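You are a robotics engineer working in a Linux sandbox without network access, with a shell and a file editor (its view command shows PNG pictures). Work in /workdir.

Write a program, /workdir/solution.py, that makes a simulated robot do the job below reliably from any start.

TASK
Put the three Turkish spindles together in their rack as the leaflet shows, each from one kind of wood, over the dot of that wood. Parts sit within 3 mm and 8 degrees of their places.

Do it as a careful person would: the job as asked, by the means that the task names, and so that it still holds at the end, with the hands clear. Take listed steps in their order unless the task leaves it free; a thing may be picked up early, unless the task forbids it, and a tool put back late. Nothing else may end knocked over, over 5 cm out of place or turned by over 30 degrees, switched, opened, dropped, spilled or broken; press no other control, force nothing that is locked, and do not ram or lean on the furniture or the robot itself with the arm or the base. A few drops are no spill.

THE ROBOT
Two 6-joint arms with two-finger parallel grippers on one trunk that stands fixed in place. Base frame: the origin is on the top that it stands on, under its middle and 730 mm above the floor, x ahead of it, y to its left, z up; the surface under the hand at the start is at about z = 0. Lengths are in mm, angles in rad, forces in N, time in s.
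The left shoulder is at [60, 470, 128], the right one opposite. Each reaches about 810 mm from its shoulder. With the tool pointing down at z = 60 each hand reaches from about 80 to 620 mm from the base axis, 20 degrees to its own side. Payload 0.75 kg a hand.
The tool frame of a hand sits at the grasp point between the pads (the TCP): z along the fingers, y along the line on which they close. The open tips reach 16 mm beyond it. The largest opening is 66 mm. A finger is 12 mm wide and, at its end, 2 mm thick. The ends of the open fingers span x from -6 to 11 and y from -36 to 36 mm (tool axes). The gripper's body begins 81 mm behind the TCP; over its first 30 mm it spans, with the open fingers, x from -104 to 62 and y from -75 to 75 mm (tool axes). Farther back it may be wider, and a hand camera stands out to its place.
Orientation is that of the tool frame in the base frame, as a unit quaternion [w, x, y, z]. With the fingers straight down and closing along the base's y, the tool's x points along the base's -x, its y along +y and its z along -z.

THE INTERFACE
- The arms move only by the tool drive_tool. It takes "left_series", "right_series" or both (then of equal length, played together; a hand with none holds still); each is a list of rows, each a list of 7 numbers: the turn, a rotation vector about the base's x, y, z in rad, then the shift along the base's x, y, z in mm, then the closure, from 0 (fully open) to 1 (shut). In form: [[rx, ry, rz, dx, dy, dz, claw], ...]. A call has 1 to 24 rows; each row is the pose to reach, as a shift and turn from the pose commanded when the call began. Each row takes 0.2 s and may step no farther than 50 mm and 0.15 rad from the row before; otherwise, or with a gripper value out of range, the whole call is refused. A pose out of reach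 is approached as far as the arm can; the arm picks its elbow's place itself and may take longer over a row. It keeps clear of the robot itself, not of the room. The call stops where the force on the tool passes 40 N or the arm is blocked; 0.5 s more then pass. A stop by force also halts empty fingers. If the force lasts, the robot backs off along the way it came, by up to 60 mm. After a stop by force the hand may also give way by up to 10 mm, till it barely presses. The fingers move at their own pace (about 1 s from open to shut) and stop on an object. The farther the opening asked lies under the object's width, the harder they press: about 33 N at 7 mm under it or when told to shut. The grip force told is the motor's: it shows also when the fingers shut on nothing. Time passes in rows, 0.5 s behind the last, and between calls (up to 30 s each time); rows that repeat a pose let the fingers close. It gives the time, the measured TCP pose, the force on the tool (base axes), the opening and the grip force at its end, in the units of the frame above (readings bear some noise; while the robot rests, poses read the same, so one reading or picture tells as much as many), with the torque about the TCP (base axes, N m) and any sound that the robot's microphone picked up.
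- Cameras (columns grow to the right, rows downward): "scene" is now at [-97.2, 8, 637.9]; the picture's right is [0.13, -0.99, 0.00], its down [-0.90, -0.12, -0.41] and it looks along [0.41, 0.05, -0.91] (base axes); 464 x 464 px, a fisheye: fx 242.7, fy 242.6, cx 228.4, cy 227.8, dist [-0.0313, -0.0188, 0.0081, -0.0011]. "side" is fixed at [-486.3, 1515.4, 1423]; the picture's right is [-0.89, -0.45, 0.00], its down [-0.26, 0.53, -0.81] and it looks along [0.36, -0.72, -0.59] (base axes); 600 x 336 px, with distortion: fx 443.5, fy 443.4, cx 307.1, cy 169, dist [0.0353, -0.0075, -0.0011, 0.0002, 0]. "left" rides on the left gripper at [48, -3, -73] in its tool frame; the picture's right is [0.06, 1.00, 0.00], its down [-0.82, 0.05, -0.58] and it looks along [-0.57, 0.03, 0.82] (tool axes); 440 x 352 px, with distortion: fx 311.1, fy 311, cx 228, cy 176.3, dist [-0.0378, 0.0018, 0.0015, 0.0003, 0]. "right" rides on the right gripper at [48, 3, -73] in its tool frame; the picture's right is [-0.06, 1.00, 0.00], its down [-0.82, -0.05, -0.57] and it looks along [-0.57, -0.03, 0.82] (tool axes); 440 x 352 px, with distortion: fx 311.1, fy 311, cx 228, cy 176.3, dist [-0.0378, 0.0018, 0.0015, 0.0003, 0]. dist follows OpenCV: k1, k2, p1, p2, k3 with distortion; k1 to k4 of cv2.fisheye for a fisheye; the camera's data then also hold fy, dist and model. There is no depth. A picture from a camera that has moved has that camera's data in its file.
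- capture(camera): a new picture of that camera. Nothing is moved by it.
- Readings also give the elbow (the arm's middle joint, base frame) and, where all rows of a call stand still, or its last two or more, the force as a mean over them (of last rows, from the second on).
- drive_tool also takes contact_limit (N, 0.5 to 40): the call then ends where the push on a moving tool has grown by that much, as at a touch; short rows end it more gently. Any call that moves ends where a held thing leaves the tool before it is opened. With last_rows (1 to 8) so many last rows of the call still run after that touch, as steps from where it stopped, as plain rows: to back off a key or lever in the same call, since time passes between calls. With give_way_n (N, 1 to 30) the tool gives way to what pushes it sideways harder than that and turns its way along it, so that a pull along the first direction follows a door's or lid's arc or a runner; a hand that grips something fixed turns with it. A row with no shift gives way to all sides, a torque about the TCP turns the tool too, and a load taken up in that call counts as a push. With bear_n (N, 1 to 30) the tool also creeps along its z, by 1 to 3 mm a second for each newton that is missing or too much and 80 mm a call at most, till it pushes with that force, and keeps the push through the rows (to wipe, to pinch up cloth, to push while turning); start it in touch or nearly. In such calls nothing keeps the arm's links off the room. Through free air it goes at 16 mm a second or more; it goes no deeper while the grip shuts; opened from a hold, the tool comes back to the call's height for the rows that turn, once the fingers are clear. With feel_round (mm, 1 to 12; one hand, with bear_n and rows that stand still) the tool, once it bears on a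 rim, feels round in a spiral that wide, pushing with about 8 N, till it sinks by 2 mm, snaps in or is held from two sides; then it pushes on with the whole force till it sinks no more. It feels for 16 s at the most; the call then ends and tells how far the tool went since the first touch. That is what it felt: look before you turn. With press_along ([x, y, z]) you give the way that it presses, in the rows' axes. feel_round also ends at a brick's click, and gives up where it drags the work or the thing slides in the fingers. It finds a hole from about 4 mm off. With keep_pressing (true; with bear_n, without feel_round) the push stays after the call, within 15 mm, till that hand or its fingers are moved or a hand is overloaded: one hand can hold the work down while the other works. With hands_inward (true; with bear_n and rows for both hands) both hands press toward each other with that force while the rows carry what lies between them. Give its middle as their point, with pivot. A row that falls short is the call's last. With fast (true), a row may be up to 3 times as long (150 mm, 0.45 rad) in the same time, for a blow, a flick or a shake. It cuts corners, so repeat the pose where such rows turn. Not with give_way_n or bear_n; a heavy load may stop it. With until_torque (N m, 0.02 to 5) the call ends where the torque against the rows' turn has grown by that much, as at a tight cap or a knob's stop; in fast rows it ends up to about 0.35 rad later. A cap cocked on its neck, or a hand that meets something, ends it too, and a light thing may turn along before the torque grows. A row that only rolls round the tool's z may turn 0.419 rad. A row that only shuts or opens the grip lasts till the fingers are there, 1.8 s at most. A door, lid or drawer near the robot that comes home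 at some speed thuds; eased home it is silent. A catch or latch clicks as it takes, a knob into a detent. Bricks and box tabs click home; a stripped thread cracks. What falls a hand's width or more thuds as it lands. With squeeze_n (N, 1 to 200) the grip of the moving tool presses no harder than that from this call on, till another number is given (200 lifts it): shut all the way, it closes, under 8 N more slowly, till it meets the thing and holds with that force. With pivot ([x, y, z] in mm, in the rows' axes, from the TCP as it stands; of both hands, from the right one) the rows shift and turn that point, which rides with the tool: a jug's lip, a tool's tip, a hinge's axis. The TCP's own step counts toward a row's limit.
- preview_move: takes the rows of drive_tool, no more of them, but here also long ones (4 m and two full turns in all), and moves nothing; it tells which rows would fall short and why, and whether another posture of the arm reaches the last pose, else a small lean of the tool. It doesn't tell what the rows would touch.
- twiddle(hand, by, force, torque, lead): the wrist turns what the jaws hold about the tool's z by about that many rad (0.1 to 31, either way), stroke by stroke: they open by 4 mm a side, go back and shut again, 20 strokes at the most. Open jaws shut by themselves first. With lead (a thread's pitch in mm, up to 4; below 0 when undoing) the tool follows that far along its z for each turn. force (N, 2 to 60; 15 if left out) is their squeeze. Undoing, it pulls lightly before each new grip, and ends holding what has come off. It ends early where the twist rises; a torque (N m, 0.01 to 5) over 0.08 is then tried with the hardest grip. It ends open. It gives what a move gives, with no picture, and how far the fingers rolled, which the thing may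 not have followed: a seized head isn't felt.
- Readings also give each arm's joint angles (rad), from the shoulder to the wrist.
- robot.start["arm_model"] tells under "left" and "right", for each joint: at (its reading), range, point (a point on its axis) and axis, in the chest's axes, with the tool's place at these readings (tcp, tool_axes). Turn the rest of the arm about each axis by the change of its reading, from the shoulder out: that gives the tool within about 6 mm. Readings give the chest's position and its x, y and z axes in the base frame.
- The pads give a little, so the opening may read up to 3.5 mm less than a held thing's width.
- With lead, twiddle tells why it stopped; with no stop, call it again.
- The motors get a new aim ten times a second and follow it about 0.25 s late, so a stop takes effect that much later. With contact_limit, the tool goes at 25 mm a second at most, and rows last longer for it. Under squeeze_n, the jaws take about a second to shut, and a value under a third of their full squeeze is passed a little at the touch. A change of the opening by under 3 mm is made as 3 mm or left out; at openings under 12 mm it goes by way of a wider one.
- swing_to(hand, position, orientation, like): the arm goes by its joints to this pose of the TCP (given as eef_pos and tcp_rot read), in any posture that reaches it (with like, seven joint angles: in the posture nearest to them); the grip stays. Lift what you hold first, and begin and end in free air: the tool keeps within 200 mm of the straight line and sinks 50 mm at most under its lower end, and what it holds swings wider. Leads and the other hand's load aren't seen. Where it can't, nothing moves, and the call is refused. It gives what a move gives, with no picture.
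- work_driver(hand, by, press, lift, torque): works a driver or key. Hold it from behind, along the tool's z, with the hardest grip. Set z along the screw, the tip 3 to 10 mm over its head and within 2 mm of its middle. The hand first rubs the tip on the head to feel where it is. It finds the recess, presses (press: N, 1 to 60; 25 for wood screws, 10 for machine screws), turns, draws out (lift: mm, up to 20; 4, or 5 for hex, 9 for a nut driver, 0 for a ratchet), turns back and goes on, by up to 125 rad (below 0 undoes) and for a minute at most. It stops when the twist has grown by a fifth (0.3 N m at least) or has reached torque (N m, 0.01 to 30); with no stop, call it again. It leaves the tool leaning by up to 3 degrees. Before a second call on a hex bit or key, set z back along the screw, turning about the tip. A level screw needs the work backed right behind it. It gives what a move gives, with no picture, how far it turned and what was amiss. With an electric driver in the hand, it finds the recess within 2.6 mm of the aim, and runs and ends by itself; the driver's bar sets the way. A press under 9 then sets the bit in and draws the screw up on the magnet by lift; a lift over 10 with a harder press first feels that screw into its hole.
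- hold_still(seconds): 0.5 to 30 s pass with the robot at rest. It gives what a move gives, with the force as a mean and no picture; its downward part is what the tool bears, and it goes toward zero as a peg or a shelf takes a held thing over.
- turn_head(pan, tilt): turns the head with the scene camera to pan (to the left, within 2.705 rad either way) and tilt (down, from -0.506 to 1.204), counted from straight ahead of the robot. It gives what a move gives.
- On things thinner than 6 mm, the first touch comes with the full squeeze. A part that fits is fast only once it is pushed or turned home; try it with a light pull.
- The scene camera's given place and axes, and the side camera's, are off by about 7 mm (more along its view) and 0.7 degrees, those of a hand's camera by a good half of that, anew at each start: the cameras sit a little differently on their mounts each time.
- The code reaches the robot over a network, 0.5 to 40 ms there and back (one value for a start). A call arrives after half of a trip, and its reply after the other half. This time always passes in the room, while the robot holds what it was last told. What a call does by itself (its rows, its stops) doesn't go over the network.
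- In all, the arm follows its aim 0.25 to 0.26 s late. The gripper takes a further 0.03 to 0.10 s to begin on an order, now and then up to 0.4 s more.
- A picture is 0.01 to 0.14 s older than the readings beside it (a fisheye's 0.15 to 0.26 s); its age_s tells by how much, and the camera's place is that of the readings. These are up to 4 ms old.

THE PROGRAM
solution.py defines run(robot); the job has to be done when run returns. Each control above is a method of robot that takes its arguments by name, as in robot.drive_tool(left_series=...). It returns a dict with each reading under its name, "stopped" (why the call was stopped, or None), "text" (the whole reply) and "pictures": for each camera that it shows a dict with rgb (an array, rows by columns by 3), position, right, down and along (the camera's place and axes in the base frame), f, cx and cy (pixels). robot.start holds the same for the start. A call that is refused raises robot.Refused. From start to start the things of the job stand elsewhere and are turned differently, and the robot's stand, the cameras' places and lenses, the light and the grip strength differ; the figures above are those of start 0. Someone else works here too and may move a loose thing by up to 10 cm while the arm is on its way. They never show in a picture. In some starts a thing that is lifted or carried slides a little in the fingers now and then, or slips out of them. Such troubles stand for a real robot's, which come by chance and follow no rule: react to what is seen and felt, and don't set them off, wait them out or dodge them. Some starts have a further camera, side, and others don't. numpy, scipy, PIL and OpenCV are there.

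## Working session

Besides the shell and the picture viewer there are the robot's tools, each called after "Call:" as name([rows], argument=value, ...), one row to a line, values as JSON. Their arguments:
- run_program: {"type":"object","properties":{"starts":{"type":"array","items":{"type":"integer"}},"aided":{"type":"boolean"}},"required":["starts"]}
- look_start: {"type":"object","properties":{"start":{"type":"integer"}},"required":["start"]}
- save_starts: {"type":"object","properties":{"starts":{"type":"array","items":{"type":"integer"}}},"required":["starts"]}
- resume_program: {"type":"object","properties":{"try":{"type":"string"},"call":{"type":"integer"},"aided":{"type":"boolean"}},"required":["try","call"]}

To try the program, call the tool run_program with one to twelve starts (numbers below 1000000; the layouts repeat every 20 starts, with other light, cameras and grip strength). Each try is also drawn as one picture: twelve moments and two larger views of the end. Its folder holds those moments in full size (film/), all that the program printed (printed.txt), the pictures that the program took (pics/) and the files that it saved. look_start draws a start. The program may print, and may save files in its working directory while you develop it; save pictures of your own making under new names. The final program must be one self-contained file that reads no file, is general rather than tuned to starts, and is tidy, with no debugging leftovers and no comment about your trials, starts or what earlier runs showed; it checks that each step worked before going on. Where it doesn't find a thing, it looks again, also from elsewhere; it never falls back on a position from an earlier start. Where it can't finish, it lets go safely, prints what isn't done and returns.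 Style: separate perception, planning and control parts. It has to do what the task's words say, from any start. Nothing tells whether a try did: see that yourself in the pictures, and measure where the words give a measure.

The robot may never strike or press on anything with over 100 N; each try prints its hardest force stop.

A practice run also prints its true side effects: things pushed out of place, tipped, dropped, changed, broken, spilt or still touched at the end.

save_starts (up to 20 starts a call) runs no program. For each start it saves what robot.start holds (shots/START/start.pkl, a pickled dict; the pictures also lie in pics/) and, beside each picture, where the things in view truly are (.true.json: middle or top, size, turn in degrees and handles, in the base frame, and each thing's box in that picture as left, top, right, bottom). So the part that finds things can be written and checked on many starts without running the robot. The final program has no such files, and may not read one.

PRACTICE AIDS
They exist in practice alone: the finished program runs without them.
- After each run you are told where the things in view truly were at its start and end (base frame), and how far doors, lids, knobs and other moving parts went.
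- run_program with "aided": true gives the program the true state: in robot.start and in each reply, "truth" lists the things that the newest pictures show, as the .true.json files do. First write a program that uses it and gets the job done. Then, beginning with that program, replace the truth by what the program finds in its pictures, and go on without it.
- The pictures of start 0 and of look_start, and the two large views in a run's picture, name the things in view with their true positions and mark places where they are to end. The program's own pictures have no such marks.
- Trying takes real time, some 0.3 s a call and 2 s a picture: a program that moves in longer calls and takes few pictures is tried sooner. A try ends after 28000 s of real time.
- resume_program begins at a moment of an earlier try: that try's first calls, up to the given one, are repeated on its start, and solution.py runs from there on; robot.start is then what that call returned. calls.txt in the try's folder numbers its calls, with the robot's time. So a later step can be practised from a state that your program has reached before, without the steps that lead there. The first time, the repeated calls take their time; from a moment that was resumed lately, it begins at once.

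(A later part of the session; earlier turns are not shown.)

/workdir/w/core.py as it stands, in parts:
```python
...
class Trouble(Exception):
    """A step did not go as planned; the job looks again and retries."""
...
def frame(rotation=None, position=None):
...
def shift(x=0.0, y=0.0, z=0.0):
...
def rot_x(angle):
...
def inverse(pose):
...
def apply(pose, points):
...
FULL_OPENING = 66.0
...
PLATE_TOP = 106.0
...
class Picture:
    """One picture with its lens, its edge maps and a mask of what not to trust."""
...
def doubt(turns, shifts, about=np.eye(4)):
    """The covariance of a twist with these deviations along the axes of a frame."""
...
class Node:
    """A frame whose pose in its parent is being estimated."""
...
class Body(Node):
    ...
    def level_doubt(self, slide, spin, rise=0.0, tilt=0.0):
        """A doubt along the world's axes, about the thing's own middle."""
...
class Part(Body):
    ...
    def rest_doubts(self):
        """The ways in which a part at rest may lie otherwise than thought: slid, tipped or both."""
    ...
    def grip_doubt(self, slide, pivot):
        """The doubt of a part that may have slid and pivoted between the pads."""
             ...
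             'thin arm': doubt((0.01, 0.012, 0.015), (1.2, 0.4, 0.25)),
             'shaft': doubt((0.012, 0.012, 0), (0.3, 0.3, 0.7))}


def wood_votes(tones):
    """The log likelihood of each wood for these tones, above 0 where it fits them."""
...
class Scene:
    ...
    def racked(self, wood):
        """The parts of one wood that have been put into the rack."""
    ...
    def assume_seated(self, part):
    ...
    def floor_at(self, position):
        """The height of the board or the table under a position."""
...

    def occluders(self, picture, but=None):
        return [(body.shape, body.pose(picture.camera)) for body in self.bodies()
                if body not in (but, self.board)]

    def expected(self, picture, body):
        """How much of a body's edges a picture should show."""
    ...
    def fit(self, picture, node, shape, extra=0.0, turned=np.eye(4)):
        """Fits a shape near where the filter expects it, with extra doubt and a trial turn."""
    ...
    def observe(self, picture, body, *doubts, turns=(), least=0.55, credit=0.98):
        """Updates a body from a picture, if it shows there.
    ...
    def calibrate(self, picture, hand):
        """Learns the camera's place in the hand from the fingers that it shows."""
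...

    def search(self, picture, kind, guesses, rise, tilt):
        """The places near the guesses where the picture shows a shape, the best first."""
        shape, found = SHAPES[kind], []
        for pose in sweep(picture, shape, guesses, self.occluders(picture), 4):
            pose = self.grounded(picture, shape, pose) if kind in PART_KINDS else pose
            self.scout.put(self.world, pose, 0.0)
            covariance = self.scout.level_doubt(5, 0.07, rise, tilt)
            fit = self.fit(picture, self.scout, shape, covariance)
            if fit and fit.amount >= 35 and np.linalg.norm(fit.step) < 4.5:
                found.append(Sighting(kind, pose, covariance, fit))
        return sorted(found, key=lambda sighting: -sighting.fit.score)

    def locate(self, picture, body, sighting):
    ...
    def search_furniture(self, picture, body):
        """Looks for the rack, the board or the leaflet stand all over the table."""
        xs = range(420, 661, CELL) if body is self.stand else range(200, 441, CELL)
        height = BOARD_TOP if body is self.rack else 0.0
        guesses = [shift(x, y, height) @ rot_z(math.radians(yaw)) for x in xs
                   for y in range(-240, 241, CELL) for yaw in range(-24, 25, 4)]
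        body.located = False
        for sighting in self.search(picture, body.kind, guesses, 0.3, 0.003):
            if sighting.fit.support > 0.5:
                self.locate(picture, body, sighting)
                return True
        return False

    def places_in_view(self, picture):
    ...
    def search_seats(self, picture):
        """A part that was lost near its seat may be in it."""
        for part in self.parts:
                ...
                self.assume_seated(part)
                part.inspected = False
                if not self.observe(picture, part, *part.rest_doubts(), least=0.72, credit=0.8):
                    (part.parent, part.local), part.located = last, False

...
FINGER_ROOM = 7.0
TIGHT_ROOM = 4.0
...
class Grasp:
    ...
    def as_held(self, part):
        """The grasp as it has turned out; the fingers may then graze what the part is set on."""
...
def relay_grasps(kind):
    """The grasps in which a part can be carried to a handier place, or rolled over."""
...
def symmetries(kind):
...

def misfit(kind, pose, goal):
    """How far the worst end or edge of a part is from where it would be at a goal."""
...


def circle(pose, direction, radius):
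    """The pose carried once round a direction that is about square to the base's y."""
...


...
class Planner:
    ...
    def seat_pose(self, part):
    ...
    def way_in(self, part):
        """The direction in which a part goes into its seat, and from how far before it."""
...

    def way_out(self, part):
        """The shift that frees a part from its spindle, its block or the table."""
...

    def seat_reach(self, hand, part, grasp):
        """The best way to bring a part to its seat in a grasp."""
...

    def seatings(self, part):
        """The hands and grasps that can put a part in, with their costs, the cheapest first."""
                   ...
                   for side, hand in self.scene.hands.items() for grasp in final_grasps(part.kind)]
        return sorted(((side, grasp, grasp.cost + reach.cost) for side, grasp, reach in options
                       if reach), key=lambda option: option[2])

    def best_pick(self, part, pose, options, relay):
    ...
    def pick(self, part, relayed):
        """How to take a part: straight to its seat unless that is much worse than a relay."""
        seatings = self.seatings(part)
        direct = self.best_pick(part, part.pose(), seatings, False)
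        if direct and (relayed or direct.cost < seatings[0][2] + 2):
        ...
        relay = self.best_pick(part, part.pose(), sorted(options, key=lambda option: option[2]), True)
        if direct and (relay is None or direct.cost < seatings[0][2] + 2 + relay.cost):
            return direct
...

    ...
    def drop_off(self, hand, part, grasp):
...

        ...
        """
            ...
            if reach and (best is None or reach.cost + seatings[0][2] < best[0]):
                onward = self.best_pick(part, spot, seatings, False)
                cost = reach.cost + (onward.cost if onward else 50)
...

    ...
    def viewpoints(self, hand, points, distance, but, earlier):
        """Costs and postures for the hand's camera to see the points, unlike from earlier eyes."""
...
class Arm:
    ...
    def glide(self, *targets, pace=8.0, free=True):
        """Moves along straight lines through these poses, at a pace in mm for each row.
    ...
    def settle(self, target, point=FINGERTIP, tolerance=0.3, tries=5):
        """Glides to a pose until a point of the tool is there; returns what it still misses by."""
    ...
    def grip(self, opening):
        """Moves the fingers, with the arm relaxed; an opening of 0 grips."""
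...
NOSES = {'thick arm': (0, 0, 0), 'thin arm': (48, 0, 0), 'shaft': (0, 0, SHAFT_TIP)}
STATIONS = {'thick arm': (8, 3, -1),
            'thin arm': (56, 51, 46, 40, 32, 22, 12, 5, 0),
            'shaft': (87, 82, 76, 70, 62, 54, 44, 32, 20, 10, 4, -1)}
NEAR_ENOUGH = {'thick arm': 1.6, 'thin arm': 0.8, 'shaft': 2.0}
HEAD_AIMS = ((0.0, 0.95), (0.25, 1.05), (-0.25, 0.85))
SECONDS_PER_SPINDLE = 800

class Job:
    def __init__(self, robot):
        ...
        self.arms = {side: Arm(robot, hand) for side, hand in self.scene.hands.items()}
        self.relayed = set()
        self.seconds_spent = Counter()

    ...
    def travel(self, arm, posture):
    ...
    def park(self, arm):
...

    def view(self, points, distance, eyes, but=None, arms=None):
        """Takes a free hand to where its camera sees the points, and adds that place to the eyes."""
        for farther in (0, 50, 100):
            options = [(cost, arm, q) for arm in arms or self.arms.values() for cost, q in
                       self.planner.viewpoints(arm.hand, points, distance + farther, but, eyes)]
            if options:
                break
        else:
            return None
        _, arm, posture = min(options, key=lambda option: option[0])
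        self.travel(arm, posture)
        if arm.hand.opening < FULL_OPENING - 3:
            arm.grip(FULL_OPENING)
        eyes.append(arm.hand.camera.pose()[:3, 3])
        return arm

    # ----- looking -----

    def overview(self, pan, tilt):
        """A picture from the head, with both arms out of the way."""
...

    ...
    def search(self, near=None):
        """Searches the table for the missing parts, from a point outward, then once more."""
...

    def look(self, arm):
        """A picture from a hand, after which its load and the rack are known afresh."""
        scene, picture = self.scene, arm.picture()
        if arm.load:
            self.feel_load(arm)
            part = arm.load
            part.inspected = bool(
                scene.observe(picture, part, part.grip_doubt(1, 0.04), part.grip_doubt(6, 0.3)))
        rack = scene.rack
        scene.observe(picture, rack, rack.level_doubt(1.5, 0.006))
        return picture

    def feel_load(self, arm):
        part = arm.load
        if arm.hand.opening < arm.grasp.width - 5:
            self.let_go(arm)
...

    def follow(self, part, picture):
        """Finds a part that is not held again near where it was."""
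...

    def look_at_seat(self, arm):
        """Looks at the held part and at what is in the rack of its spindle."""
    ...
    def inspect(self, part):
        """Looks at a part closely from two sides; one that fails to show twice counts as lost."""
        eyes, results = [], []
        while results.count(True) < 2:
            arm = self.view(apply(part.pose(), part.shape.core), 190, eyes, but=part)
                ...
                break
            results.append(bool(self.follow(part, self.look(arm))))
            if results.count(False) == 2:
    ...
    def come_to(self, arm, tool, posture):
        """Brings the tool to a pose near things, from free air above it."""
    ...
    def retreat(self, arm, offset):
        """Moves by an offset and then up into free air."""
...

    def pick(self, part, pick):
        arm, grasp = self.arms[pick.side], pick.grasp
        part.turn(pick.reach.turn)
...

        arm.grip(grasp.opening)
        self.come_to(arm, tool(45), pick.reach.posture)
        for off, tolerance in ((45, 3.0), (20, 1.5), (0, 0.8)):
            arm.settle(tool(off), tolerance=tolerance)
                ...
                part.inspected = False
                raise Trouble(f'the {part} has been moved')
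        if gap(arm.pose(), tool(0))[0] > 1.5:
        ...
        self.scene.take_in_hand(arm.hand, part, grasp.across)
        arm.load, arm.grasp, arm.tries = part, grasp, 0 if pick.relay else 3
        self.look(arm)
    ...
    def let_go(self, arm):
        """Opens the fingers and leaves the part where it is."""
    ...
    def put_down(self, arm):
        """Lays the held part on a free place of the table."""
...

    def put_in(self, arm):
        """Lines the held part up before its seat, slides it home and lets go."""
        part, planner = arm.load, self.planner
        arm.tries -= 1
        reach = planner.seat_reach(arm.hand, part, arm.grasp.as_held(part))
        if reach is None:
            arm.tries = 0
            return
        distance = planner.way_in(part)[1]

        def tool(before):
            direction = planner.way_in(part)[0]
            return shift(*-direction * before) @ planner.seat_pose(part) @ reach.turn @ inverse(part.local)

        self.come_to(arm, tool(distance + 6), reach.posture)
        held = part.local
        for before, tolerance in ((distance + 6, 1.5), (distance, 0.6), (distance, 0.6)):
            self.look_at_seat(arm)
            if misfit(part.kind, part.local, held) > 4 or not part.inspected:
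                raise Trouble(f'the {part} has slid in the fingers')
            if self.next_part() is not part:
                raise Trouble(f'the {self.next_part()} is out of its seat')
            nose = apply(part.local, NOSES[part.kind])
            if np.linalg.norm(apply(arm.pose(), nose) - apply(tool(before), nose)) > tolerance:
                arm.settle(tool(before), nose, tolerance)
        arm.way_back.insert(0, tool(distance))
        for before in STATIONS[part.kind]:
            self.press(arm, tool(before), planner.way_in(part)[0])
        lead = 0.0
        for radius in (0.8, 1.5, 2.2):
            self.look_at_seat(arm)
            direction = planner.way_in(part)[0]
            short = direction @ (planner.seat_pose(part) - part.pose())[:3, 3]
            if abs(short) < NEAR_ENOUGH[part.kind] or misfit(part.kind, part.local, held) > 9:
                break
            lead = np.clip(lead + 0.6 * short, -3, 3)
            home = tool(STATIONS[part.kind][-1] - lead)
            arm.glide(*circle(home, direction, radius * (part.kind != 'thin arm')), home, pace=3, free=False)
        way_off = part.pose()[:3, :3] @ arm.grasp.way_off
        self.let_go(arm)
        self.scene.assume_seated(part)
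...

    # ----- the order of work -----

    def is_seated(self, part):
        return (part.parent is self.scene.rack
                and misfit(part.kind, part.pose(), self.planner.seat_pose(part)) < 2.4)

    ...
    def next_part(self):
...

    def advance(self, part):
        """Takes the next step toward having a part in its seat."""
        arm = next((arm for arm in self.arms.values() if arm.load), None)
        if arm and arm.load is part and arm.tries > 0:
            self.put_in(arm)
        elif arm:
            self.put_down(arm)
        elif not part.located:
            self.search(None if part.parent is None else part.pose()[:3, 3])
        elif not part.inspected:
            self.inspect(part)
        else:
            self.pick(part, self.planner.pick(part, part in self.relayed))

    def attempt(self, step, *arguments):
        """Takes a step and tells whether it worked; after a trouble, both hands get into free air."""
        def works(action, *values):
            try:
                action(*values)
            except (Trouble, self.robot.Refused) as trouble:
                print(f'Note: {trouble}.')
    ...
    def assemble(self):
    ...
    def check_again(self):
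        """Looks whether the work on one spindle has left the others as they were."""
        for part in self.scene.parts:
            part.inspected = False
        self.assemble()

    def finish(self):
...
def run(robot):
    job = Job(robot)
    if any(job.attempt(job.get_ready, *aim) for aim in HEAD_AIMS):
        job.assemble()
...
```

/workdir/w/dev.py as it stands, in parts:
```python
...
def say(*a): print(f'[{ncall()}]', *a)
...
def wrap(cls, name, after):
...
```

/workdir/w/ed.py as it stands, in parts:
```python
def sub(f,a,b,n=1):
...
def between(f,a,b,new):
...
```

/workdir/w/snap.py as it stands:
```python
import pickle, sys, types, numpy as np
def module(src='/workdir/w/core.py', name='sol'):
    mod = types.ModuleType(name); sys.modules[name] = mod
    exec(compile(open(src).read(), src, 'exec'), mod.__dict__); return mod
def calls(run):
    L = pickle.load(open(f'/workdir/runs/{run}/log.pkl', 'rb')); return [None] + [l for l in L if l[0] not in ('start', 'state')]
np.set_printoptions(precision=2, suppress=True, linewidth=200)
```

```bash
cd /workdir/w && cat dev.py main.py build.sh ed.py summ.py tr.sh t5.py off.py plantest.py
```

```text
# ---------------- development harness ----------------
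import pickle, time, traceback, sys
np.set_printoptions(precision=2, suppress=True, linewidth=200)
WALL = {}; T0 = time.time(); LOG = []; SHOT = [0]; REC = [None]; JOB = [None]
BASE = [0]
def ncall(): return BASE[0] + sum(1 for l in LOG if l[0] not in ('start', 'state'))
def say(*a): print(f'[{ncall()}]', *a)
class Recorder:
    def __init__(self, robot):
        self._r = robot; self.start = robot.start; self.Refused = robot.Refused; self.truth = {}; self.last = robot.start; REC[0] = self
        LOG.append(('start', {}, robot.start)); self._truth(robot.start)
    def _truth(self, r):
        for t in r.get('truth') or []: self.truth[t['name']] = t
    def __getattr__(self, name):
        def call(**kw):
            t0 = time.time()
            try: r = getattr(self._r, name)(**kw)
            except self.Refused as e:
                LOG.append((name, kw, None)); say('REFUSED', name, e); raise
            LOG.append((name, kw, r)); self._truth(r); WALL[name] = WALL.get(name, 0) + time.time() - t0
            if name != 'capture': self.last = r
            if r.get('stopped'): say('STOPPED', r['stopped'])
            return r
        return call
def overlay(picture, items, label, fname=None):
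    im = cv2.resize(picture.rgb[..., ::-1], None, fx=1.5, fy=1.5, interpolation=cv2.INTER_CUBIC)
    for shape, pose, occ in items:
        for u in Outline(picture, shape, pose, occ).pixels: cv2.circle(im, tuple(np.int32(((u + .5) * 1.5 - .5) * 16)), 11, (0, 255, 0), -1, cv2.LINE_AA, 4)
    cv2.putText(im, label, (4, im.shape[0] - 8), 0, 0.55, (0, 255, 255), 1, cv2.LINE_AA)
    cv2.imwrite(fname or f'o{ncall():04d}.jpg', im)
def show(picture, label=''):
    sc = JOB[0].scene
    overlay(picture, [(b.shape, b.pose(picture.camera), sc.occluders(picture, b)) for b in sc.bodies() if b is not sc.stand], label)
def error(body):
    t = REC[0].truth.get('spindle rack' if body.kind == 'rack' else str(body))
    if not t: return ''
    p = apply(body.pose(), (0, 0, 58.5 if body.kind == 'rack' else 0))
    up = abs(body.pose()[2, :3])
    return 'err %s tilt %.0f/%s' % ((p - t['centre']).round(1), math.degrees(math.acos(min(1, up.max()))), t.get('tilt'))
def dump(): pickle.dump(LOG, open('log.pkl', 'wb'))
def wrap(cls, name, after):
    f = getattr(cls, name)
    def g(self, *a, **k):
        r = f(self, *a, **k); after(self, r, *a, **k); return r
    setattr(cls, name, g)
VERBOSE = True
def _obs(self, fit, picture, body, *d, **k):
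    if VERBOSE:
        if fit: say('  obs', body, 'sup %.2f n %.0f step %.1f' % (fit.support, fit.amount, np.linalg.norm(fit.step)), error(body))
        else:
            n = Outline(picture, body.shape, body.pose(picture.camera), self.occluders(picture, body)).weights.sum()
            if n > 10: say('  obs', body, 'FAILED n %.0f' % n)
    show(picture)
wrap(Scene, 'observe', _obs)
def _loc(self, r, picture, body, s):
    say('located', body, body.pose()[:3, 3].round(0), 'up', body.pose()[2, :3].round(2), 'sup %.2f n %.0f' % (s.fit.support, s.fit.amount), error(body))
wrap(Scene, 'locate', _loc)
wrap(Scene, 'search_parts', lambda self, r, picture: show(picture))

class _P(pickle.Pickler):
    def persistent_id(self, o):
        if isinstance(o, Recorder): return ('robot', 0)
        if isinstance(o, Shape):
            for k, v in SHAPES.items():
                if v is o: return ('shape', k)
        if isinstance(o, type) and globals().get(o.__name__) is o and o.__module__ == Job.__module__: return ('class', o.__name__)
class _U(pickle.Unpickler):
    def persistent_load(self, p): return REC[0] if p[0] == 'robot' else SHAPES[p[1]] if p[0] == 'shape' else globals()[p[1]]
def load_snapshot(path): return _U(open(path, 'rb')).load()
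_advance = Job.advance
def _adv(self, part):
    _P(open(f's{ncall():04d}.pkl', 'wb')).dump(self); return _advance(self, part)
Job.advance = _adv
def _glide(self, r, *t, **k):
    if not k.get('free', True) and VERBOSE:
        d = untwist(t[-1] @ inverse(self.pose())); say('   push%s miss' % (len(t) if len(t) > 1 else ''), (t[-1][:3, 3] - self.pose()[:3, 3]).round(1), (d[:3] * 1000).round(0), 'F', REC[0].last[self.side + '_ft_force'])
wrap(Arm, 'glide', _glide)
wrap(Arm, 'settle', lambda self, r, *a, **k: VERBOSE and say('   settled %.2f' % r))
wrap(Arm, 'grip', lambda self, r, o: VERBOSE and say('   grip', o, self.hand.opening))
def _pick(self, r, part, relayed): say('PLAN', part, r.side, 'relay' if r.relay else 'direct', 'cost %.2f' % r.cost, r.reach.posture)
wrap(Planner, 'pick', _pick)
def announce(name):
    f = getattr(Job, name)
    def g(self, *a, **k):
        say(name.upper(), *(str(x) if isinstance(x, Body) else x.side for x in a if isinstance(x, (Body, Arm))), 't=%.0f' % REC[0].last['time_s'], 'cpu=%.0f' % time.process_time()); return f(self, *a, **k)
    setattr(Job, name, g)
for n in ('search', 'inspect', 'pick', 'put_in', 'put_down'): announce(n)
def _insp(self, r, part):
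    if part.parent is self.scene.rack: say('  misfit', part, '%.2f' % misfit(part.kind, part.pose(), self.planner.seat_pose(part)))
wrap(Job, 'inspect', _insp)
_run = run
_init = Job.__init__
def _i(self, robot): _init(self, robot); JOB[0] = self
Job.__init__ = _i
def run(robot):
    robot = Recorder(robot)
    out = sys.stdout; sys.stdout = open('trace.txt', 'w')
    try:
        if robot.start['time_s'] > 1:
            path = open('/workdir/w/resume.txt').read().strip(); BASE[0] = int(path[-8:-4])
            job = JOB[0] = load_snapshot(path); job.assemble(); job.check_again(); job.finish()
        else:
            _run(robot)
    except Exception: traceback.print_exc(file=sys.stdout)
    print('END', ncall(), 't=%.0f' % robot.last['time_s'], 'cpu %.0f' % time.process_time(), 'wall %.0f' % (time.time() - T0), {k: round(v) for k, v in WALL.items()})
    sys.stdout.close(); sys.stdout = out
    print(''.join(l for l in open('trace.txt') if not l.startswith('['))[-700:])
    dump()
#!/bin/bash
# usage: build.sh [extra files]  -> solution.py
cd /workdir; cat w/src/*.py > w/core.py; cat w/core.py "$@" > solution.py; python -c "import ast;ast.parse(open('solution.py').read())"
def sub(f,a,b,n=1):
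    f='/workdir/w/src/'+[x for x in __import__('os').listdir('/workdir/w/src') if x.startswith(f)][0]
    s=open(f).read(); assert s.count(a)>=1,(f,a); open(f,'w').write(s.replace(a,b) if n==0 else s.replace(a,b,n))
def between(f,a,b,new):
    f='/workdir/w/src/'+[x for x in __import__('os').listdir('/workdir/w/src') if x.startswith(f)][0]
    s=open(f).read(); i=s.index(a); j=s.index(b,i) if b else len(s); open(f,'w').write(s[:i]+new+s[j:])
"""summary of traces: summ.py 014"""
import sys,glob,re,numpy as np
for d in sorted(glob.glob('/workdir/runs/%s*'%sys.argv[1]),key=lambda d:int(d.split('start')[1])):
    try: L=open(d+'/trace.txt').read().splitlines()
    except FileNotFoundError: continue
    out=[];cur='';st=[];F=0;fails=0;mis=[];errs=[]
    for l in L:
        if m:=re.search(r'PLAN (\w)\w+ (\w+) ?\w* (l|r)\w+ (\w)',l): out.append(f'{m[1]}{ {"thick":"K","thin":"N","shaft":"S"}[m[2]]}{m[3]}{"*" if m[4]=="r" else ""}')
        elif m:=re.search(r'push(\d\d+) ',l): out[-1]+='~'
        elif m:=re.search(r'settled ([\d.]+)',l): st.append(float(m[1]))
        elif 'FAILED' in l: fails+=1
        elif m:=re.search(r'misfit .* ([\d.]+)$',l): mis.append(float(m[1]))
        elif not l.startswith(('[',' ','END')): out.append('!')
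        if m:=re.search(r' F \[(.*)\]',l): F=max(F,np.linalg.norm(eval(m[1])))
    print(d.split('/')[-1][4:],' '.join(out),'| settle %.1f/%.1f'%(np.median(st or [0]),max(st or [0])),'F%.0f'%F,'fails',fails,'misfit %.1f'%max(mis or [0]))
#!/bin/bash
# tr.sh run lo hi [exclude-regex]
python - "$@" <<'PY'
import sys,re,glob
run=glob.glob('/workdir/runs/%s*'%sys.argv[1])[0]; lo,hi=int(sys.argv[2]),int(sys.argv[3]); ex=sys.argv[4] if len(sys.argv)>4 else 'obs rack sup'
n=0
for l in open(run+'/trace.txt'):
    m=re.match(r'\[(\d+)\]',l)
    if m: n=int(m.group(1))
    if lo<=n<=hi and not re.search(ex,l): print(re.sub(r' +',' ',l.rstrip()).replace('[ ','[')[:130])
PY
from snap import *
C=calls(sys.argv[1]); lo,hi=int(sys.argv[2]),int(sys.argv[3]); names=sys.argv[4:]
for n in range(lo,hi+1):
    nm,kw,r=C[n]
    if r is None: print(n,nm,'refused'); continue
    if nm=='capture':
        print(n,'cap',*[f"{t['name'][-9:]} {t['centre']} y{t['yaw']} t{t.get('tilt')};" for t in r['truth'] if t['name'] in names]); continue
    side=kw.get('hand') or ('left' if 'left_series' in kw else 'right')
    print(n,nm[:5],side[0],len(kw.get(side+'_series',[])),r[side+'_eef_pos'],'F',r[side+'_ft_force'],'w',r[side+'_width'],r['stopped'] or '')
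"""offline: from off import *  -> current core + dev harness names; snap(run, n) loads a snapshot"""
import sys, glob
exec(open('/workdir/w/core.py').read()); VERB = False
exec(open('/workdir/w/dev.py').read().split("VERBOSE = True")[0])
_d = open('/workdir/w/dev.py').read(); exec(_d[_d.index('class _P('):_d.index('_advance =')])
def rundir(run): return glob.glob(f'/workdir/runs/{run}*')[0]
def snap(run, n):
    f = sorted(x for x in glob.glob(rundir(run) + '/s0*.pkl') + glob.glob(rundir(run) + '/s1*.pkl') if int(x[-8:-4]) <= n)[-1]
    JOB[0] = load_snapshot(f); JOB[0].at = int(f[-8:-4]); return JOB[0]
def calls(run):
    L = pickle.load(open(rundir(run) + '/log.pkl', 'rb')); L = [l for l in L if l[0] not in ('start', 'state')]
    base = min(int(x[-8:-4]) for x in glob.glob(rundir(run) + '/s[0-9]*.pkl')) if L[0][0] != 'swing_to' or L[2][0] != 'turn_head' else 0
    return [None] * (base + 1) + L
class Stop(BaseException): pass
class Fake:
    class Refused(Exception): pass
    def __init__(self, C, i, upto): self.C, self.i, self.upto = C, i, upto
    def __getattr__(self, name):
        def call(**kw):
            if self.i >= min(self.upto, len(self.C) - 1): raise Stop()
            self.i += 1; n, k, r = self.C[self.i]
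            if n != name: print('DIVERGED at', self.i, n, name); raise Stop()
            if r is None: raise self.Refused()
            return r
        return call
def replay(run, n):
    """the job just before call n+1"""
    job = snap(run, n); job.robot = Fake(calls(run), job.at, n)
    for a in job.arms.values(): a.robot = job.robot
    try: job.assemble()
    except Stop: pass
    return job
from replay import *
import json,glob,time
def scene_of(n):
    T={}
    for f in glob.glob(f'/workdir/shots/{n}/pics/*.true.json'):
        for t in json.load(open(f))['things']: T[t['name']]=t
    sc=Scene(); yc=T['spindle rack']['centre'][1]; z=np.zeros((6,6))
    sc.rack.put(sc.world,shift(315,yc,9),z); sc.board.put(sc.world,shift(335,yc,0),z); sc.stand.put(sc.world,shift(524.5,yc,0),z)
    sc.dot_votes=np.eye(3); bl=iter(sc.blocks)
    for p in sc.parts:
        t=T.get(str(p))
        if t is None: print(n,'no truth',p); continue
        P=shift(*t['centre'])
        if p.kind=='thick arm': P=P@rot_z(math.radians(t['yaw']))@(rot_x(math.pi/2) if t['centre'][2]==11 else np.eye(4))
        p.put(sc.world,P,z)
        if p.kind=='shaft': next(bl).put(sc.world,P@shift(z=-63),z)
    return sc
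if __name__=='__main__':
  for n in map(int,sys.argv[1:]):
    sc=scene_of(n); pl=Planner(sc); s=f'{n:2d} '; t0=time.time()
    for p in sc.parts:
        if not p.located: continue
        relayed=False
        try:
          for k in range(3):
            pk=pl.pick(p,relayed); s+=f'{pk.side[0].upper()}{pk.cost:.1f}'
            if not pk.relay: break
            p.turn(pk.reach.turn); p.put(sc.world,inverse(pk.grasp.tool),0.); gr=pk.grasp.as_held(p); _,g,q=pl.drop_off(sc.hands[pk.side],p,gr); relayed=True
            p.local=g; s+=f'>({g[0,3]:.0f},{g[1,3]:.0f})'
        except Trouble as e: s+=f'!!{e}'
        s+=' | '; p.put(sc.rack,sc.seat(p),np.zeros((6,6)))
    print(s,round(time.time()-t0),'s')
```

```bash
cd /workdir/runs && echo "rack fails:"; grep -h "obs rack FAILED" 01[45]*/trace.txt | awk '{print $NF}' | sort -n | tr '\n' ' '; echo; echo "rack support pct:"; grep -h "obs rack sup" 01[45]*/trace.txt | awk '$7>60{print $5}' | sort -n | awk '{a[NR]=$1}END{print NR,a[1],a[int(NR*.005)+1],a[int(NR*.02)],a[int(NR*.1)],a[int(NR*.5)]}'; echo "located parts support:"; grep -h "located .* arm" 01[45]*/trace.txt | sed 's/.*sup \([0-9.]*\) n.*/\1/' | sort -n | head -12 | tr '\n' ' '; echo; grep -h -v '^\[' 015*/trace.txt | sort | uniq -c | sort -rn | grep Note; /workdir/w/tr.sh 015_start109 60 260 'obs rack|settled|push|grip' | head -70
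```

```text
rack fails:
11 11 11 11 12 12 12 12 12 12 12 12 12 13 13 13 13 13 13 14 16 
rack support pct:
1495 0.58 0.61 0.63 0.68 0.75
located parts support:
0.68 0.68 0.68 0.68 0.69 0.69 0.69 0.69 0.69 0.69 0.69 0.69 
    144 Note: no hand can take the walnut thin arm where it lies.
      2 Note: the padauk thin arm has slid in the fingers.
      2 Note: the maple thin arm has slid in the fingers.
      1 Note: the walnut thin arm is not where it was.
      1 Note: the walnut thin arm has slid in the fingers.
      1 Note: the walnut thick arm slipped from the fingers.
      1 Note: the walnut thick arm is not where it was.
      1 Note: the walnut thick arm has slid in the fingers.
      1 Note: the walnut thick arm has been moved.
      1 Note: the maple thick arm is not where it was.
      1 Note: the maple thick arm has been moved.
      1 Note: the maple thick arm does not go in.
      1 Note: the left arm was stopped: stopped in row 5 (left hand): the held thing left the tool; the commanded pose is now the measured one.
[62] located block [417. -370. 9.] up [0. -0. 1.] sup 0.83 n 40
[62] located block [417. -310. 9.] up [-0. 0. 1.] sup 0.73 n 37
[62] obs walnut shaft FAILED n 12
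[62] obs maple shaft sup 0.82 n 22 step 0.8 err [12.1 -5.2 0.1] tilt 1/1
[64] located block [417. -431. 9.] up [0. -0. 1.] sup 0.83 n 52
[64] obs padauk shaft sup 0.84 n 17 step 0.6 err [12.1 -5.8 -0. ] tilt 1/1
[66] obs walnut shaft sup 0.82 n 25 step 0.7 err [11.7 -6. -0. ] tilt 1/1
[66] located maple thin arm [284. -363. 16.] up [0. 0. 1.] sup 0.80 n 48 err [9.1 -3.3 -2.9] tilt 0/0
[66] located walnut thin arm [283. -413. 16.] up [-0. -0. 1.] sup 0.69 n 50 err [8. -3.5 -3.5] tilt 0/0
[98] located padauk thin arm [287. -315. 16.] up [-0. 0.01 1. ] sup 0.83 n 88 err [11.9 -4.6 -2.9] tilt 0/0
[98] INSPECT walnut thick arm t=185 cpu=98
[101] obs walnut thick arm sup 0.76 n 102 step 2.3 err [13.9 -4.2 -1.3] tilt 0/0
[103] obs walnut thick arm sup 0.82 n 79 step 0.9 err [13.8 -4.4 -1.1] tilt 0/0
[103] PLAN walnut thick arm left relay cost 2.10 [0.88 0.72 1.21 -0.28 0.68 -0.41]
[103] PICK walnut thick arm t=191 cpu=99
[109] obs walnut thick arm sup 0.82 n 125 step 1.8 err [14. -4.5 -1.3] tilt 0/0
[112] obs walnut thick arm sup 0.82 n 144 step 1.2 err [14. -4.5 -1.4] tilt 0/0
[116] obs walnut thick arm sup 0.80 n 170 step 1.5 err [14. -4.6 -1.3] tilt 0/0
[119] obs walnut thick arm sup 0.56 n 84 step 2.1 err [18. -3.7 -4.4] tilt 24/7
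[121] obs walnut thick arm sup 0.60 n 113 step 4.3 err [16.1 -7.1 -1.9] tilt 13/7
[121] PUT_DOWN left t=218 cpu=101
[125] obs walnut thick arm sup 0.82 n 120 step 4.6 err [13.3 -3.8 -0.4] tilt 11/11
[126] STOPPED stopped in row 5 (left hand): the held thing left the tool; the commanded pose is now the measured one
Note: the left arm was stopped: stopped in row 5 (left hand): the held thing left the tool; the commanded pose is now the measured
Note: the walnut thick arm slipped from the fingers.
[129] SEARCH t=229 cpu=102
[133] located walnut thick arm [86. 126. 9.] up [0. 1. -0.] sup 0.79 n 89 err [12.7 -4.9 -2.4] tilt 0/90
[133] INSPECT walnut thick arm t=233 cpu=104
[135] obs walnut thick arm sup 0.76 n 153 step 1.4 err [12.6 -4.4 -1.8] tilt 0/90
[137] obs walnut thick arm sup 0.73 n 152 step 1.0 err [12.5 -4.3 -1.6] tilt 1/90
[137] PLAN walnut thick arm left relay cost 0.03 [1.55 0.17 2.07 -0.01 0.87 0.55]
[137] PICK walnut thick arm t=238 cpu=105
[144] obs walnut thick arm sup 0.79 n 108 step 1.4 err [12.7 -4.2 -1.2] tilt 0/90
[147] obs walnut thick arm sup 0.77 n 117 step 0.7 err [12.7 -4.2 -1.2] tilt 1/90
[151] obs walnut thick arm sup 0.71 n 132 step 1.3 err [12.6 -4.2 -1.1] tilt 1/90
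[154] obs walnut thick arm sup 0.71 n 110 step 0.4 err [12.9 -3.9 -0.8] tilt 1/90
[156] obs walnut thick arm sup 0.75 n 111 step 1.3 err [12.8 -4.1 -1.4] tilt 0/90
[156] PUT_DOWN left t=263 cpu=106
[160] obs walnut thick arm sup 0.75 n 110 step 0.8 err [12.7 -3.3 -0.6] tilt 37/142
[166] INSPECT walnut thick arm t=279 cpu=107
[171] obs walnut thick arm sup 0.72 n 142 step 2.9 err [16.1 -3.6 -2.4] tilt 0/180
[174] obs walnut thick arm sup 0.84 n 93 step 0.7 err [16. -3.4 -2.3] tilt 0/180
[174] PLAN walnut thick arm left direct cost 0.20 [1.5 0.04 2.3 0. 0.6 -0.07]
[174] PICK walnut thick arm t=288 cpu=108
[179] obs walnut thick arm sup 0.84 n 90 step 1.6 err [16.5 -3.6 -1.7] tilt 0/180
[182] obs walnut thick arm sup 0.85 n 98 step 1.8 err [16.4 -3.8 -1.9] tilt 0/180
[187] obs walnut thick arm sup 0.83 n 107 step 1.6 err [16.5 -3.8 -1.7] tilt 0/180
[190] obs walnut thick arm sup 0.83 n 83 step 0.5 err [15.9 -4.3 -1.6] tilt 0/180
[192] obs walnut thick arm sup 0.84 n 84 step 0.8 err [16.1 -3.9 -1.7] tilt 0/180
[192] PUT_IN left t=311 cpu=110
[195] obs walnut thick arm sup 0.85 n 82 step 1.5 err [16.3 -5.1 -1.5] tilt 3/177
[201] obs walnut thick arm sup 0.79 n 81 step 2.0 err [15.5 -4.7 -0.2] tilt 0/180
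[207] obs walnut thick arm sup 0.81 n 81 step 1.0 err [15.9 -4.9 -0.5] tilt 0/179
[216] obs walnut thick arm sup 0.82 n 81 step 1.0 err [15.6 -4.3 -0.8] tilt 0/180
[219] INSPECT walnut thick arm t=351 cpu=111
[223] obs walnut thick arm sup 0.78 n 123 step 2.5 err [15.7 -4.5 -0.2] tilt 0/180
[226] obs walnut thick arm sup 0.80 n 117 step 2.0 err [15.6 -4.3 -0.3] tilt 0/180
[226] misfit walnut thick arm 0.39
[226] INSPECT walnut thin arm t=361 cpu=113
[229] obs walnut thin arm sup 0.85 n 87 step 1.6 err [11.9 -4.8 -0.6] tilt 0/0
[231] obs walnut thin arm sup 0.83 n 118 step 1.3 err [12. -4.6 -0.6] tilt 0/0
[231] PLAN walnut thin arm right direct cost 2.42 [0.47 -0.5 2.79 -0.32 0.55 0.71]
[231] PICK walnut thin arm t=367 cpu=114
[238] obs walnut thin arm sup 0.82 n 88 step 1.2 err [12.1 -4.7 -0.3] tilt 0/0
[243] obs walnut thin arm sup 0.78 n 108 step 1.0 err [12.1 -4.7 -0.3] tilt 0/0
[246] obs walnut thin arm sup 0.82 n 106 step 1.4 err [12. -4.7 -0.3] tilt 0/0
[249] obs walnut thin arm sup 0.79 n 85 step 0.9 err [11.6 -4.4 -0.1] tilt 0/0
[251] obs walnut thin arm sup 0.78 n 85 step 0.5 err [11.7 -4.8 -0.1] tilt 0/0
[251] PUT_IN right t=394 cpu=116
[254] obs walnut thin arm sup 0.77 n 85 step 1.7 err [15.7 -4.3 -0.6] tilt 0/1
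```

```bash
cd /workdir/w && python t5.py 015_start109 114 130 'walnut thick arm' 2>&1 | cut -c1-200; ls /workdir/runs/015_start109* | grep -v '^o0\|^s0' ; grep -i -n "slip\|slid\|moved" /workdir/runs/015_start109*/*.txt | grep -v trace | head
```

```text
114 drive l 6 [484.4, 7.7, 38.3] F [6.2, -9.1, 1.0] w 36.0 
115 drive l 6 [484.8, 8.3, 39.1] F [5.7, -5.8, -1.9] w 36.0 
116 cap thick arm [496.0, 16.0, 19.0] y-80.0 t0;
117 drive l 1 [484.8, 8.4, 39.1] F [4.7, -5.7, -0.6] w 36.0 
118 drive l 6 [485.2, 8.3, 41.0] F [3.5, -5.0, 0.5] w 21.6 
119 cap thick arm [494.0, 15.0, 21.0] y-80.0 t7;
120 drive l 13 [471.0, 24.4, 135.9] F [7.6, -8.1, -5.0] w 21.6 
121 cap thick arm [479.0, 31.0, 115.0] y-80.0 t7;
122 swing l 0 [452.2, 47.2, 314.0] F [11.4, -13.8, 6.9] w 21.6 
123 swing l 0 [87.3, 140.1, 157.8] F [-1.3, -12.9, 2.0] w 21.4 
124 swing l 0 [86.3, 143.8, 65.2] F [-1.1, -1.1, 5.7] w 21.4 
125 cap thick arm [95.0, 152.0, 45.0] y-45.0 t11;
126 drive l 9 [86.2, 141.7, 40.7] F [0.2, -0.3, -0.1] w 0.0 stopped in row 5 (left hand): the held thing left the tool; the commanded pose is now the measured one
127 drive l 1 [86.2, 141.5, 41.0] F [-1.5, -3.7, -6.8] w 0.0 
128 drive l 6 [86.3, 140.5, 42.9] F [-1.7, -1.5, -4.6] w 36.0 
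129 drive l 5 [86.4, 140.9, 66.6] F [-4.0, -13.1, -1.7] w 36.0 
130 swing l 0 [75.7, 228.7, 226.6] F [-1.1, -0.6, -8.8] w 36.0 
calls.txt
film
film.png
log.pkl
pics
printed.txt
solution.py
trace.txt
/workdir/runs/015_start109/printed.txt:2:Note: the walnut thick arm slipped from the fingers.
/workdir/runs/015_start109/printed.txt:3:Note: the maple thick arm has been moved.
```

```bash
cd /workdir/w && rm -rf src_bak3 && cp -r src src_bak3 && cat > /tmp/e1.py <<'EOF'
import sys; sys.path.insert(0,'/workdir/w')
from ed import *
# --- scene
sub('d', '''             'shaft': doubt((0.012, 0.012, 0), (0.3, 0.3, 0.7))}
''', '''             'shaft': doubt((0.012, 0.012, 0), (0.3, 0.3, 0.7))}
THREADED_DOUBTS = {'thin arm': [doubt((0.01, 0.02, 0.03), (far, 0.4, 0.3)) for far in (2, 8)],
                   'shaft': [doubt((0.012, 0.012, 0), (0.3, 0.3, far)) for far in (3, 12)]}
''')
sub('d', '''        body.located = False
        for sighting in self.search(picture, body.kind, guesses, 0.3, 0.003):
            if sighting.fit.support > 0.5:
                self.locate(picture, body, sighting)
                return True
        return False
''', '''        known, body.located = body.located, False
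        sightings = self.search(picture, body.kind, guesses, 0.3, 0.003)
        body.located = known
        for sighting in sightings:
            if sighting.fit.support > 0.5:
                self.locate(picture, body, sighting)
                return True
        return False
''')
sub('d', '''    def occluders(self, picture, but=None):''', '''    def afloat(self, part):
        """A part's pose, raised just clear of the floor that its estimate may have it sunk in."""
        pose = part.pose()
        lowest = apply(pose, part.shape.corners)[:, 2].min()
        return shift(z=max(self.floor_at(pose[:3, 3]) + 1.5 - lowest, 0)) @ pose

    def occluders(self, picture, but=None):''')
# --- planning
between('e', 'def misfit(', 'def circle(', '''def misfit(kind, pose, goal, extent=1.0):
    """How far a part is from a goal at worst, out to a share of its extent."""
    points = extent * (np.array([(0, 0, -20.0), (0, 0, 50)]) if kind == 'shaft' else
                       np.array([(48.0, 0, 0), (-48, 0, 0), (0, 20, 0), (0, 0, 20)]))
    turns = [np.eye(4)] if kind == 'shaft' else symmetries(kind)
    return min(np.linalg.norm(apply(pose @ turn, points) - apply(goal, points), axis=1).max()
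               for turn in turns)


''')
between('e', '    def way_out(', '    def seat_reach(', '''    def off_line(self, part):
        """How far a part is beside the line of its way in, and how far before its seat."""
        direction = self.way_in(part)[0]
        ahead = self.seat_pose(part)[:3, 3] - part.pose()[:3, 3]
        return np.linalg.norm(np.cross(ahead, direction)), ahead @ direction

    def way_out(self, part):
        """The shift that frees a part from its spindle, its block or the table."""
        direction, distance = self.way_in(part)
        beside, before = self.off_line(part)
        if part.parent is self.scene.rack and beside < 8:
            return direction * min(before - distance - 3, 0)
        return np.array([0, 0, 55.0 if part.kind == 'shaft' else 25.0])

''')
sub('e', '''        return sorted(((side, grasp, grasp.cost + reach.cost) for side, grasp, reach in options
                       if reach), key=lambda option: option[2])
''', '''        options = [(side, grasp, grasp.cost + reach.cost) for side, grasp, reach in options if reach]
        if not options:
            raise Trouble(f'no hand can bring the {part} to its seat')
        return sorted(options, key=lambda option: option[2])
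''')
between('e', '        seatings = self.seatings(part)\n        direct', '        if direct and (relay is None', '''        seatings, pose = self.seatings(part), self.scene.afloat(part)
        direct = self.best_pick(part, pose, seatings, False)
        if direct and (relayed or direct.cost < seatings[0][2] + 2):
            return direct
        options = [(side, replace(grasp, room=room), grasp.cost + FINGER_ROOM - room)
                   for side in MIRROR for grasp in relay_grasps(part.kind)
                   for room in (FINGER_ROOM, TIGHT_ROOM)]
        relay = self.best_pick(part, pose, sorted(options, key=lambda option: option[2]), True)
''')
sub('e', "onward = self.best_pick(part, spot, seatings, False)", "onward = self.best_pick(part, shift(z=1.5) @ spot, seatings, False)")
# --- job
sub('g', "SECONDS_PER_SPINDLE = 800", "SECONDS_PER_SPINDLE = 900\nTRIES_PER_GRASP = 4")
sub('g', '''        self.relayed = set()
''', '''        self.rack_known = False
        self.relayed = set()
''')
between('g', '    def view(', '    # ----- looking', '''    def view(self, points, distance, eyes, but=None, arms=None):
        """Takes a free hand to where its camera sees the points; notes that place in the eyes."""
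        arms = arms or [arm for arm in self.arms.values() if not arm.load]
        for farther in (0, 50, 100):
            options = [(cost, arm, q) for arm in arms for cost, q in
                       self.planner.viewpoints(arm.hand, points, distance + farther, but, eyes)]
            if options:
                break
        else:
            return None
        _, arm, posture = min(options, key=lambda option: option[0])
        self.travel(arm, posture)
        if arm.hand.opening < FULL_OPENING - 3:
            arm.grip(FULL_OPENING)
        eyes.append(arm.hand.camera.pose()[:3, 3])
        return arm

''')
between('g', '    def overview(', '    def search(', '''    def overview(self, *furniture):
        """Locates pieces of furniture from the head, with both arms out of the way."""
        for arm in self.arms.values():
            self.park(arm)
        for pan, tilt in HEAD_AIMS:
            self.robot.turn_head(pan=pan, tilt=tilt)
            data = self.robot.capture(camera='scene')['pictures']['scene']
            axes = Rotation.from_matrix(np.c_[data['right'], data['down'], data['along']])
            head = Node(self.scene.belief, None, frame(axes.as_matrix(), data['position']),
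                        doubt(0.012, (6, 6, 10)))
            picture = Picture(data, head)
            furniture = [body for body in furniture
                         if not self.scene.search_furniture(picture, body)]
            if not furniture:
                return
        raise Trouble(f'the {furniture[0]} is not to be seen')

    def get_ready(self):
        self.overview(self.scene.rack, self.scene.board, self.scene.stand)
        for arm in self.arms.values():
            for opening in (46, 26, FULL_OPENING):
                arm.grip(opening)
                self.scene.calibrate(arm.picture(masked=False), arm.hand)
            self.study_rack(arm)

    def study_rack(self, arm):
        """Looks at the rack from several sides, which also tells the arm's errors."""
        rack, eyes = self.scene.rack, []
        for y in (120, 0, 120, 40):
            points = apply(rack.pose(), [(0, -y * MIRROR[arm.side], PLATE_TOP + 1)])
            if self.view(points, 200, eyes, arms=[arm]) and self.scene.observe(arm.picture(), rack):
                self.rack_known = True

    def find_rack_again(self):
        self.overview(self.scene.rack)
        self.study_rack(next(arm for arm in self.arms.values() if not arm.load))
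        for part in self.scene.parts:
            part.inspected = False

''')
between('g', '    def look(self', '    def feel_load', '''    def look(self, arm):
        """A picture from a hand, after which its load and the rack are known afresh."""
        scene, rack, part, picture = self.scene, self.scene.rack, arm.load, arm.picture()
        if part:
            self.feel_load(arm)
            part.inspected = bool(
                scene.observe(picture, part, part.grip_doubt(1, 0.04), part.grip_doubt(6, 0.3)))
        if not (scene.observe(picture, rack, rack.level_doubt(1.5, 0.006))
                or scene.expected(picture, rack) < 80
                or scene.observe(picture, rack, rack.level_doubt(8, 0.04))):
            self.rack_known = False
            raise Trouble('the rack is not where it was')
        return picture

''')
between('g', '    def follow(', '    def look_at_seat', '''    def follow(self, part, picture, turns=()):
        """Finds a part that is not held again near where it was."""
        doubts = part.rest_doubts()
        if part.parent is self.scene.rack and self.planner.off_line(part)[0] < 2:
            doubts = THREADED_DOUBTS.get(part.kind, doubts)
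        return self.scene.observe(picture, part, *doubts, turns=turns, least=0.6,
                                  credit=0.8 if self.is_seated(part) else 0.98)

''')
sub('g', '''        eyes, results = [], []
''', '''        may_be_rolled = part.parent is self.scene.world and part.kind != 'shaft'
        eyes, results, turns = [], [], [rot_x(math.pi / 2)] * may_be_rolled
''')
sub('g', "self.follow(part, self.look(arm))))", "self.follow(part, self.look(arm), turns)))")
sub('g', '''    def pick(self, part, pick):
        arm, grasp''', '''    def pick(self, part):
        """Closes in on a part, looking on the way, grips it and lifts it clear."""
        part.inspected = False
        pick = self.planner.pick(part, part in self.relayed)
        arm, grasp''')
sub('g', '''                part.inspected = False
                raise Trouble(f'the {part} has been moved')''', '''                raise Trouble(f'the {part} has been moved')''')
sub('g', '''            arm.grip(grasp.opening)
            part.inspected = False
''', '''            arm.grip(grasp.opening)
''')
sub('g', "arm.load, arm.grasp, arm.tries = part, grasp, 0 if pick.relay else 3", "arm.load, arm.grasp, arm.tries = part, grasp, 0 if pick.relay else TRIES_PER_GRASP")
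between('g', '    def put_in(', '    # ----- the order', '''    def put_in(self, arm):
        """Lines the held part up before its seat, slides it home and lets go."""
        part, planner = arm.load, self.planner
        arm.tries -= 1
        reach = planner.seat_reach(arm.hand, part, arm.grasp.as_held(part))
        if reach is None:
            arm.tries = 0
            return

        def tool(before):
            """The tool's pose that has the part so far before its seat."""
            seat = planner.seat_pose(part) @ reach.turn
            return shift(*-planner.way_in(part)[0] * before) @ seat @ inverse(part.local)

        self.come_to(arm, tool(planner.way_in(part)[1] + 6), reach.posture)
        self.line_up(arm, tool)
        if not self.slide_home(arm, tool):
            for other in self.scene.racked(part.wood):
                other.inspected = False
            raise Trouble(f'the {part} does not go in')
        way_off = part.pose()[:3, :3] @ arm.grasp.way_off
        self.let_go(arm)
        self.scene.assume_seated(part)
        self.retreat(arm, way_off * 30)

    def line_up(self, arm, tool):
        """Looks and corrects until the held part's nose is right before its opening."""
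        part = arm.load
        held, distance = part.local, self.planner.way_in(part)[1]
        for before, tolerance in ((distance + 6, 1.5), (distance, 0.6), (distance, 0.6)):
            self.look_at_seat(arm)
            if misfit(part.kind, part.local, held) > 4 or not part.inspected:
                raise Trouble(f'the {part} has slid in the fingers')
            if self.next_part() is not part:
                raise Trouble(f'the {self.next_part()} seems to be out of its seat')
            nose = apply(part.local, NOSES[part.kind])
            if np.linalg.norm(apply(arm.pose(), nose) - apply(tool(before), nose)) > tolerance:
                arm.settle(tool(before), nose, tolerance)
        arm.way_back.insert(0, tool(distance))

    def slide_home(self, arm, tool):
        """Pushes the held part in, station by station; tells whether it is then seen to be home."""
        part, planner = arm.load, self.planner
        held, (*stations, last) = part.local, STATIONS[part.kind]
        if not all(self.press(arm, tool(before)) for before in stations):
            return False
        self.press(arm, tool(last))
        lead = 0.0
        for radius in (0.8, 1.5, 2.2):
            self.look_at_seat(arm)
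            beside, short = planner.off_line(part)
            if beside > 5:
                return False
            if abs(short) < NEAR_ENOUGH[part.kind] or misfit(part.kind, part.local, held) > 9:
                break
            lead = np.clip(lead + 0.6 * short, -3, 3)
            self.work_round(arm, tool(last - lead), radius * (part.kind != 'thin arm'))
        return True

    def press(self, arm, tool):
        """Moves a short way in touch, in growing circles if the part catches; tells if it went."""
        direction = self.planner.way_in(arm.load)[0]
        for radius in (0, 0.8, 1.5, 2.2):
            self.work_round(arm, tool, radius)
            if direction @ (tool[:3, 3] - arm.pose()[:3, 3]) < 2.5:
                return True
        return False

    def work_round(self, arm, tool, radius):
        direction = self.planner.way_in(arm.load)[0]
        arm.glide(*circle(tool, direction, radius), tool, pace=3, free=False)
        self.feel_load(arm)

''')
sub('g', "misfit(part.kind, part.pose(), self.planner.seat_pose(part)) < 2.4)", "misfit(part.kind, part.pose(), self.planner.seat_pose(part), 0.4) < 2.2)")
between('g', '    def advance(', '    def attempt(', '''    def advance(self, part):
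        """Takes the next step toward having a part in its seat."""
        arm = next((arm for arm in self.arms.values() if arm.load), None)
        held = arm is not None and arm.load is part
        if not self.rack_known:
            self.find_rack_again()
        elif held and arm.tries > 0:
            self.put_in(arm)
        elif held or arm and part.located and part.inspected:
            self.put_down(arm)
        elif not part.located:
            self.search(None if part.parent is None else part.pose()[:3, 3])
        elif not part.inspected:
            self.inspect(part)
        else:
            self.pick(part)

''')
sub('g', "except (Trouble, self.robot.Refused) as trouble:", "except (Trouble, self.robot.Refused, np.linalg.LinAlgError) as trouble:")
sub('g', '''        for part in self.scene.parts:
            part.inspected = False
        self.assemble()
''', '''        self.seconds_spent.clear()
        for part in self.scene.parts:
            part.inspected = False
        self.assemble()
''')
sub('g', '"""Looks whether the work on one spindle has left the others as they were."""', '"""Looks whether later work has left each spindle whole, and takes up what is not done."""')
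sub('g', "if any(job.attempt(job.get_ready, *aim) for aim in HEAD_AIMS):", "if any(job.attempt(job.get_ready) for _ in range(3)):")
EOF
python /tmp/e1.py && python - <<'EOF'
s=open('/workdir/w/dev.py').read()
s=s.replace("'%.2f' % misfit(part.kind, part.pose(), self.planner.seat_pose(part)))","'%.2f' % misfit(part.kind, part.pose(), self.planner.seat_pose(part), 0.4))")
s=s.replace("_run = run\n","""def _home(self, r, arm, tool): say('  home', arm.load, r, 'beside %.1f short %.1f' % self.planner.off_line(arm.load))
wrap(Job, 'slide_home', _home)
_run = run
""")
s=s.replace("for n in ('search', 'inspect', 'pick', 'put_in', 'put_down'):","for n in ('search', 'inspect', 'pick', 'put_in', 'put_down', 'find_rack_again'):")
open('/workdir/w/dev.py','w').write(s)
EOF
./build.sh w/dev.py w/main.py && python -m pyflakes core.py; cat main.py | head; time python plantest.py 1 2 4 10 2>&1 | tail
```

```text
_run = run
_init = Job.__init__
def _i(self, robot): _init(self, robot); JOB[0] = self
Job.__init__ = _i
def run(robot):
    robot = Recorder(robot)
    out = sys.stdout; sys.stdout = open('trace.txt', 'w')
    try:
        if robot.start['time_s'] > 1:
            path = open('/workdir/w/resume.txt').read().strip(); BASE[0] = int(path[-8:-4])
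 1 L0.1 | R0.1>(136,0)L0.7 | R0.6 | L0.5 | R1.7 | R0.4 | L1.5>(136,-75)R0.0 | R0.7 | R0.3 |  2 s
 2 L2.4>(136,0)L0.0 | R0.3>(136,0)L0.7 | R0.5 | L1.0 | R1.0 | R0.4 | R2.3 | R0.7 | R0.4 |  2 s
 4 L0.0>(210,300)L0.1 | R0.1>(136,0)L0.7 | R0.6 | L0.9 | R1.7 | R0.4 | L0.4>(136,75)R0.2 | R0.7 | R0.3 |  2 s
10 L0.2 | R0.1>(136,0)L0.7 | R0.6 | L0.4 | R1.7 | R0.4 | L1.6>(136,-75)R0.0 | R0.7 | R0.3 |  2 s
python3.13: No module named pyflakes

real	0m8.774s
user	0m8.786s
sys	0m0.093s
```

```bash
cd /workdir/w && cat >> dev.py <<'EOF'
def _home(self, r, arm, tool): say('  home', arm.load, r, 'beside %.1f short %.1f' % self.planner.off_line(arm.load))
wrap(Job, 'slide_home', _home)
EOF
./build.sh w/dev.py w/main.py
```

```text
(no output)
```

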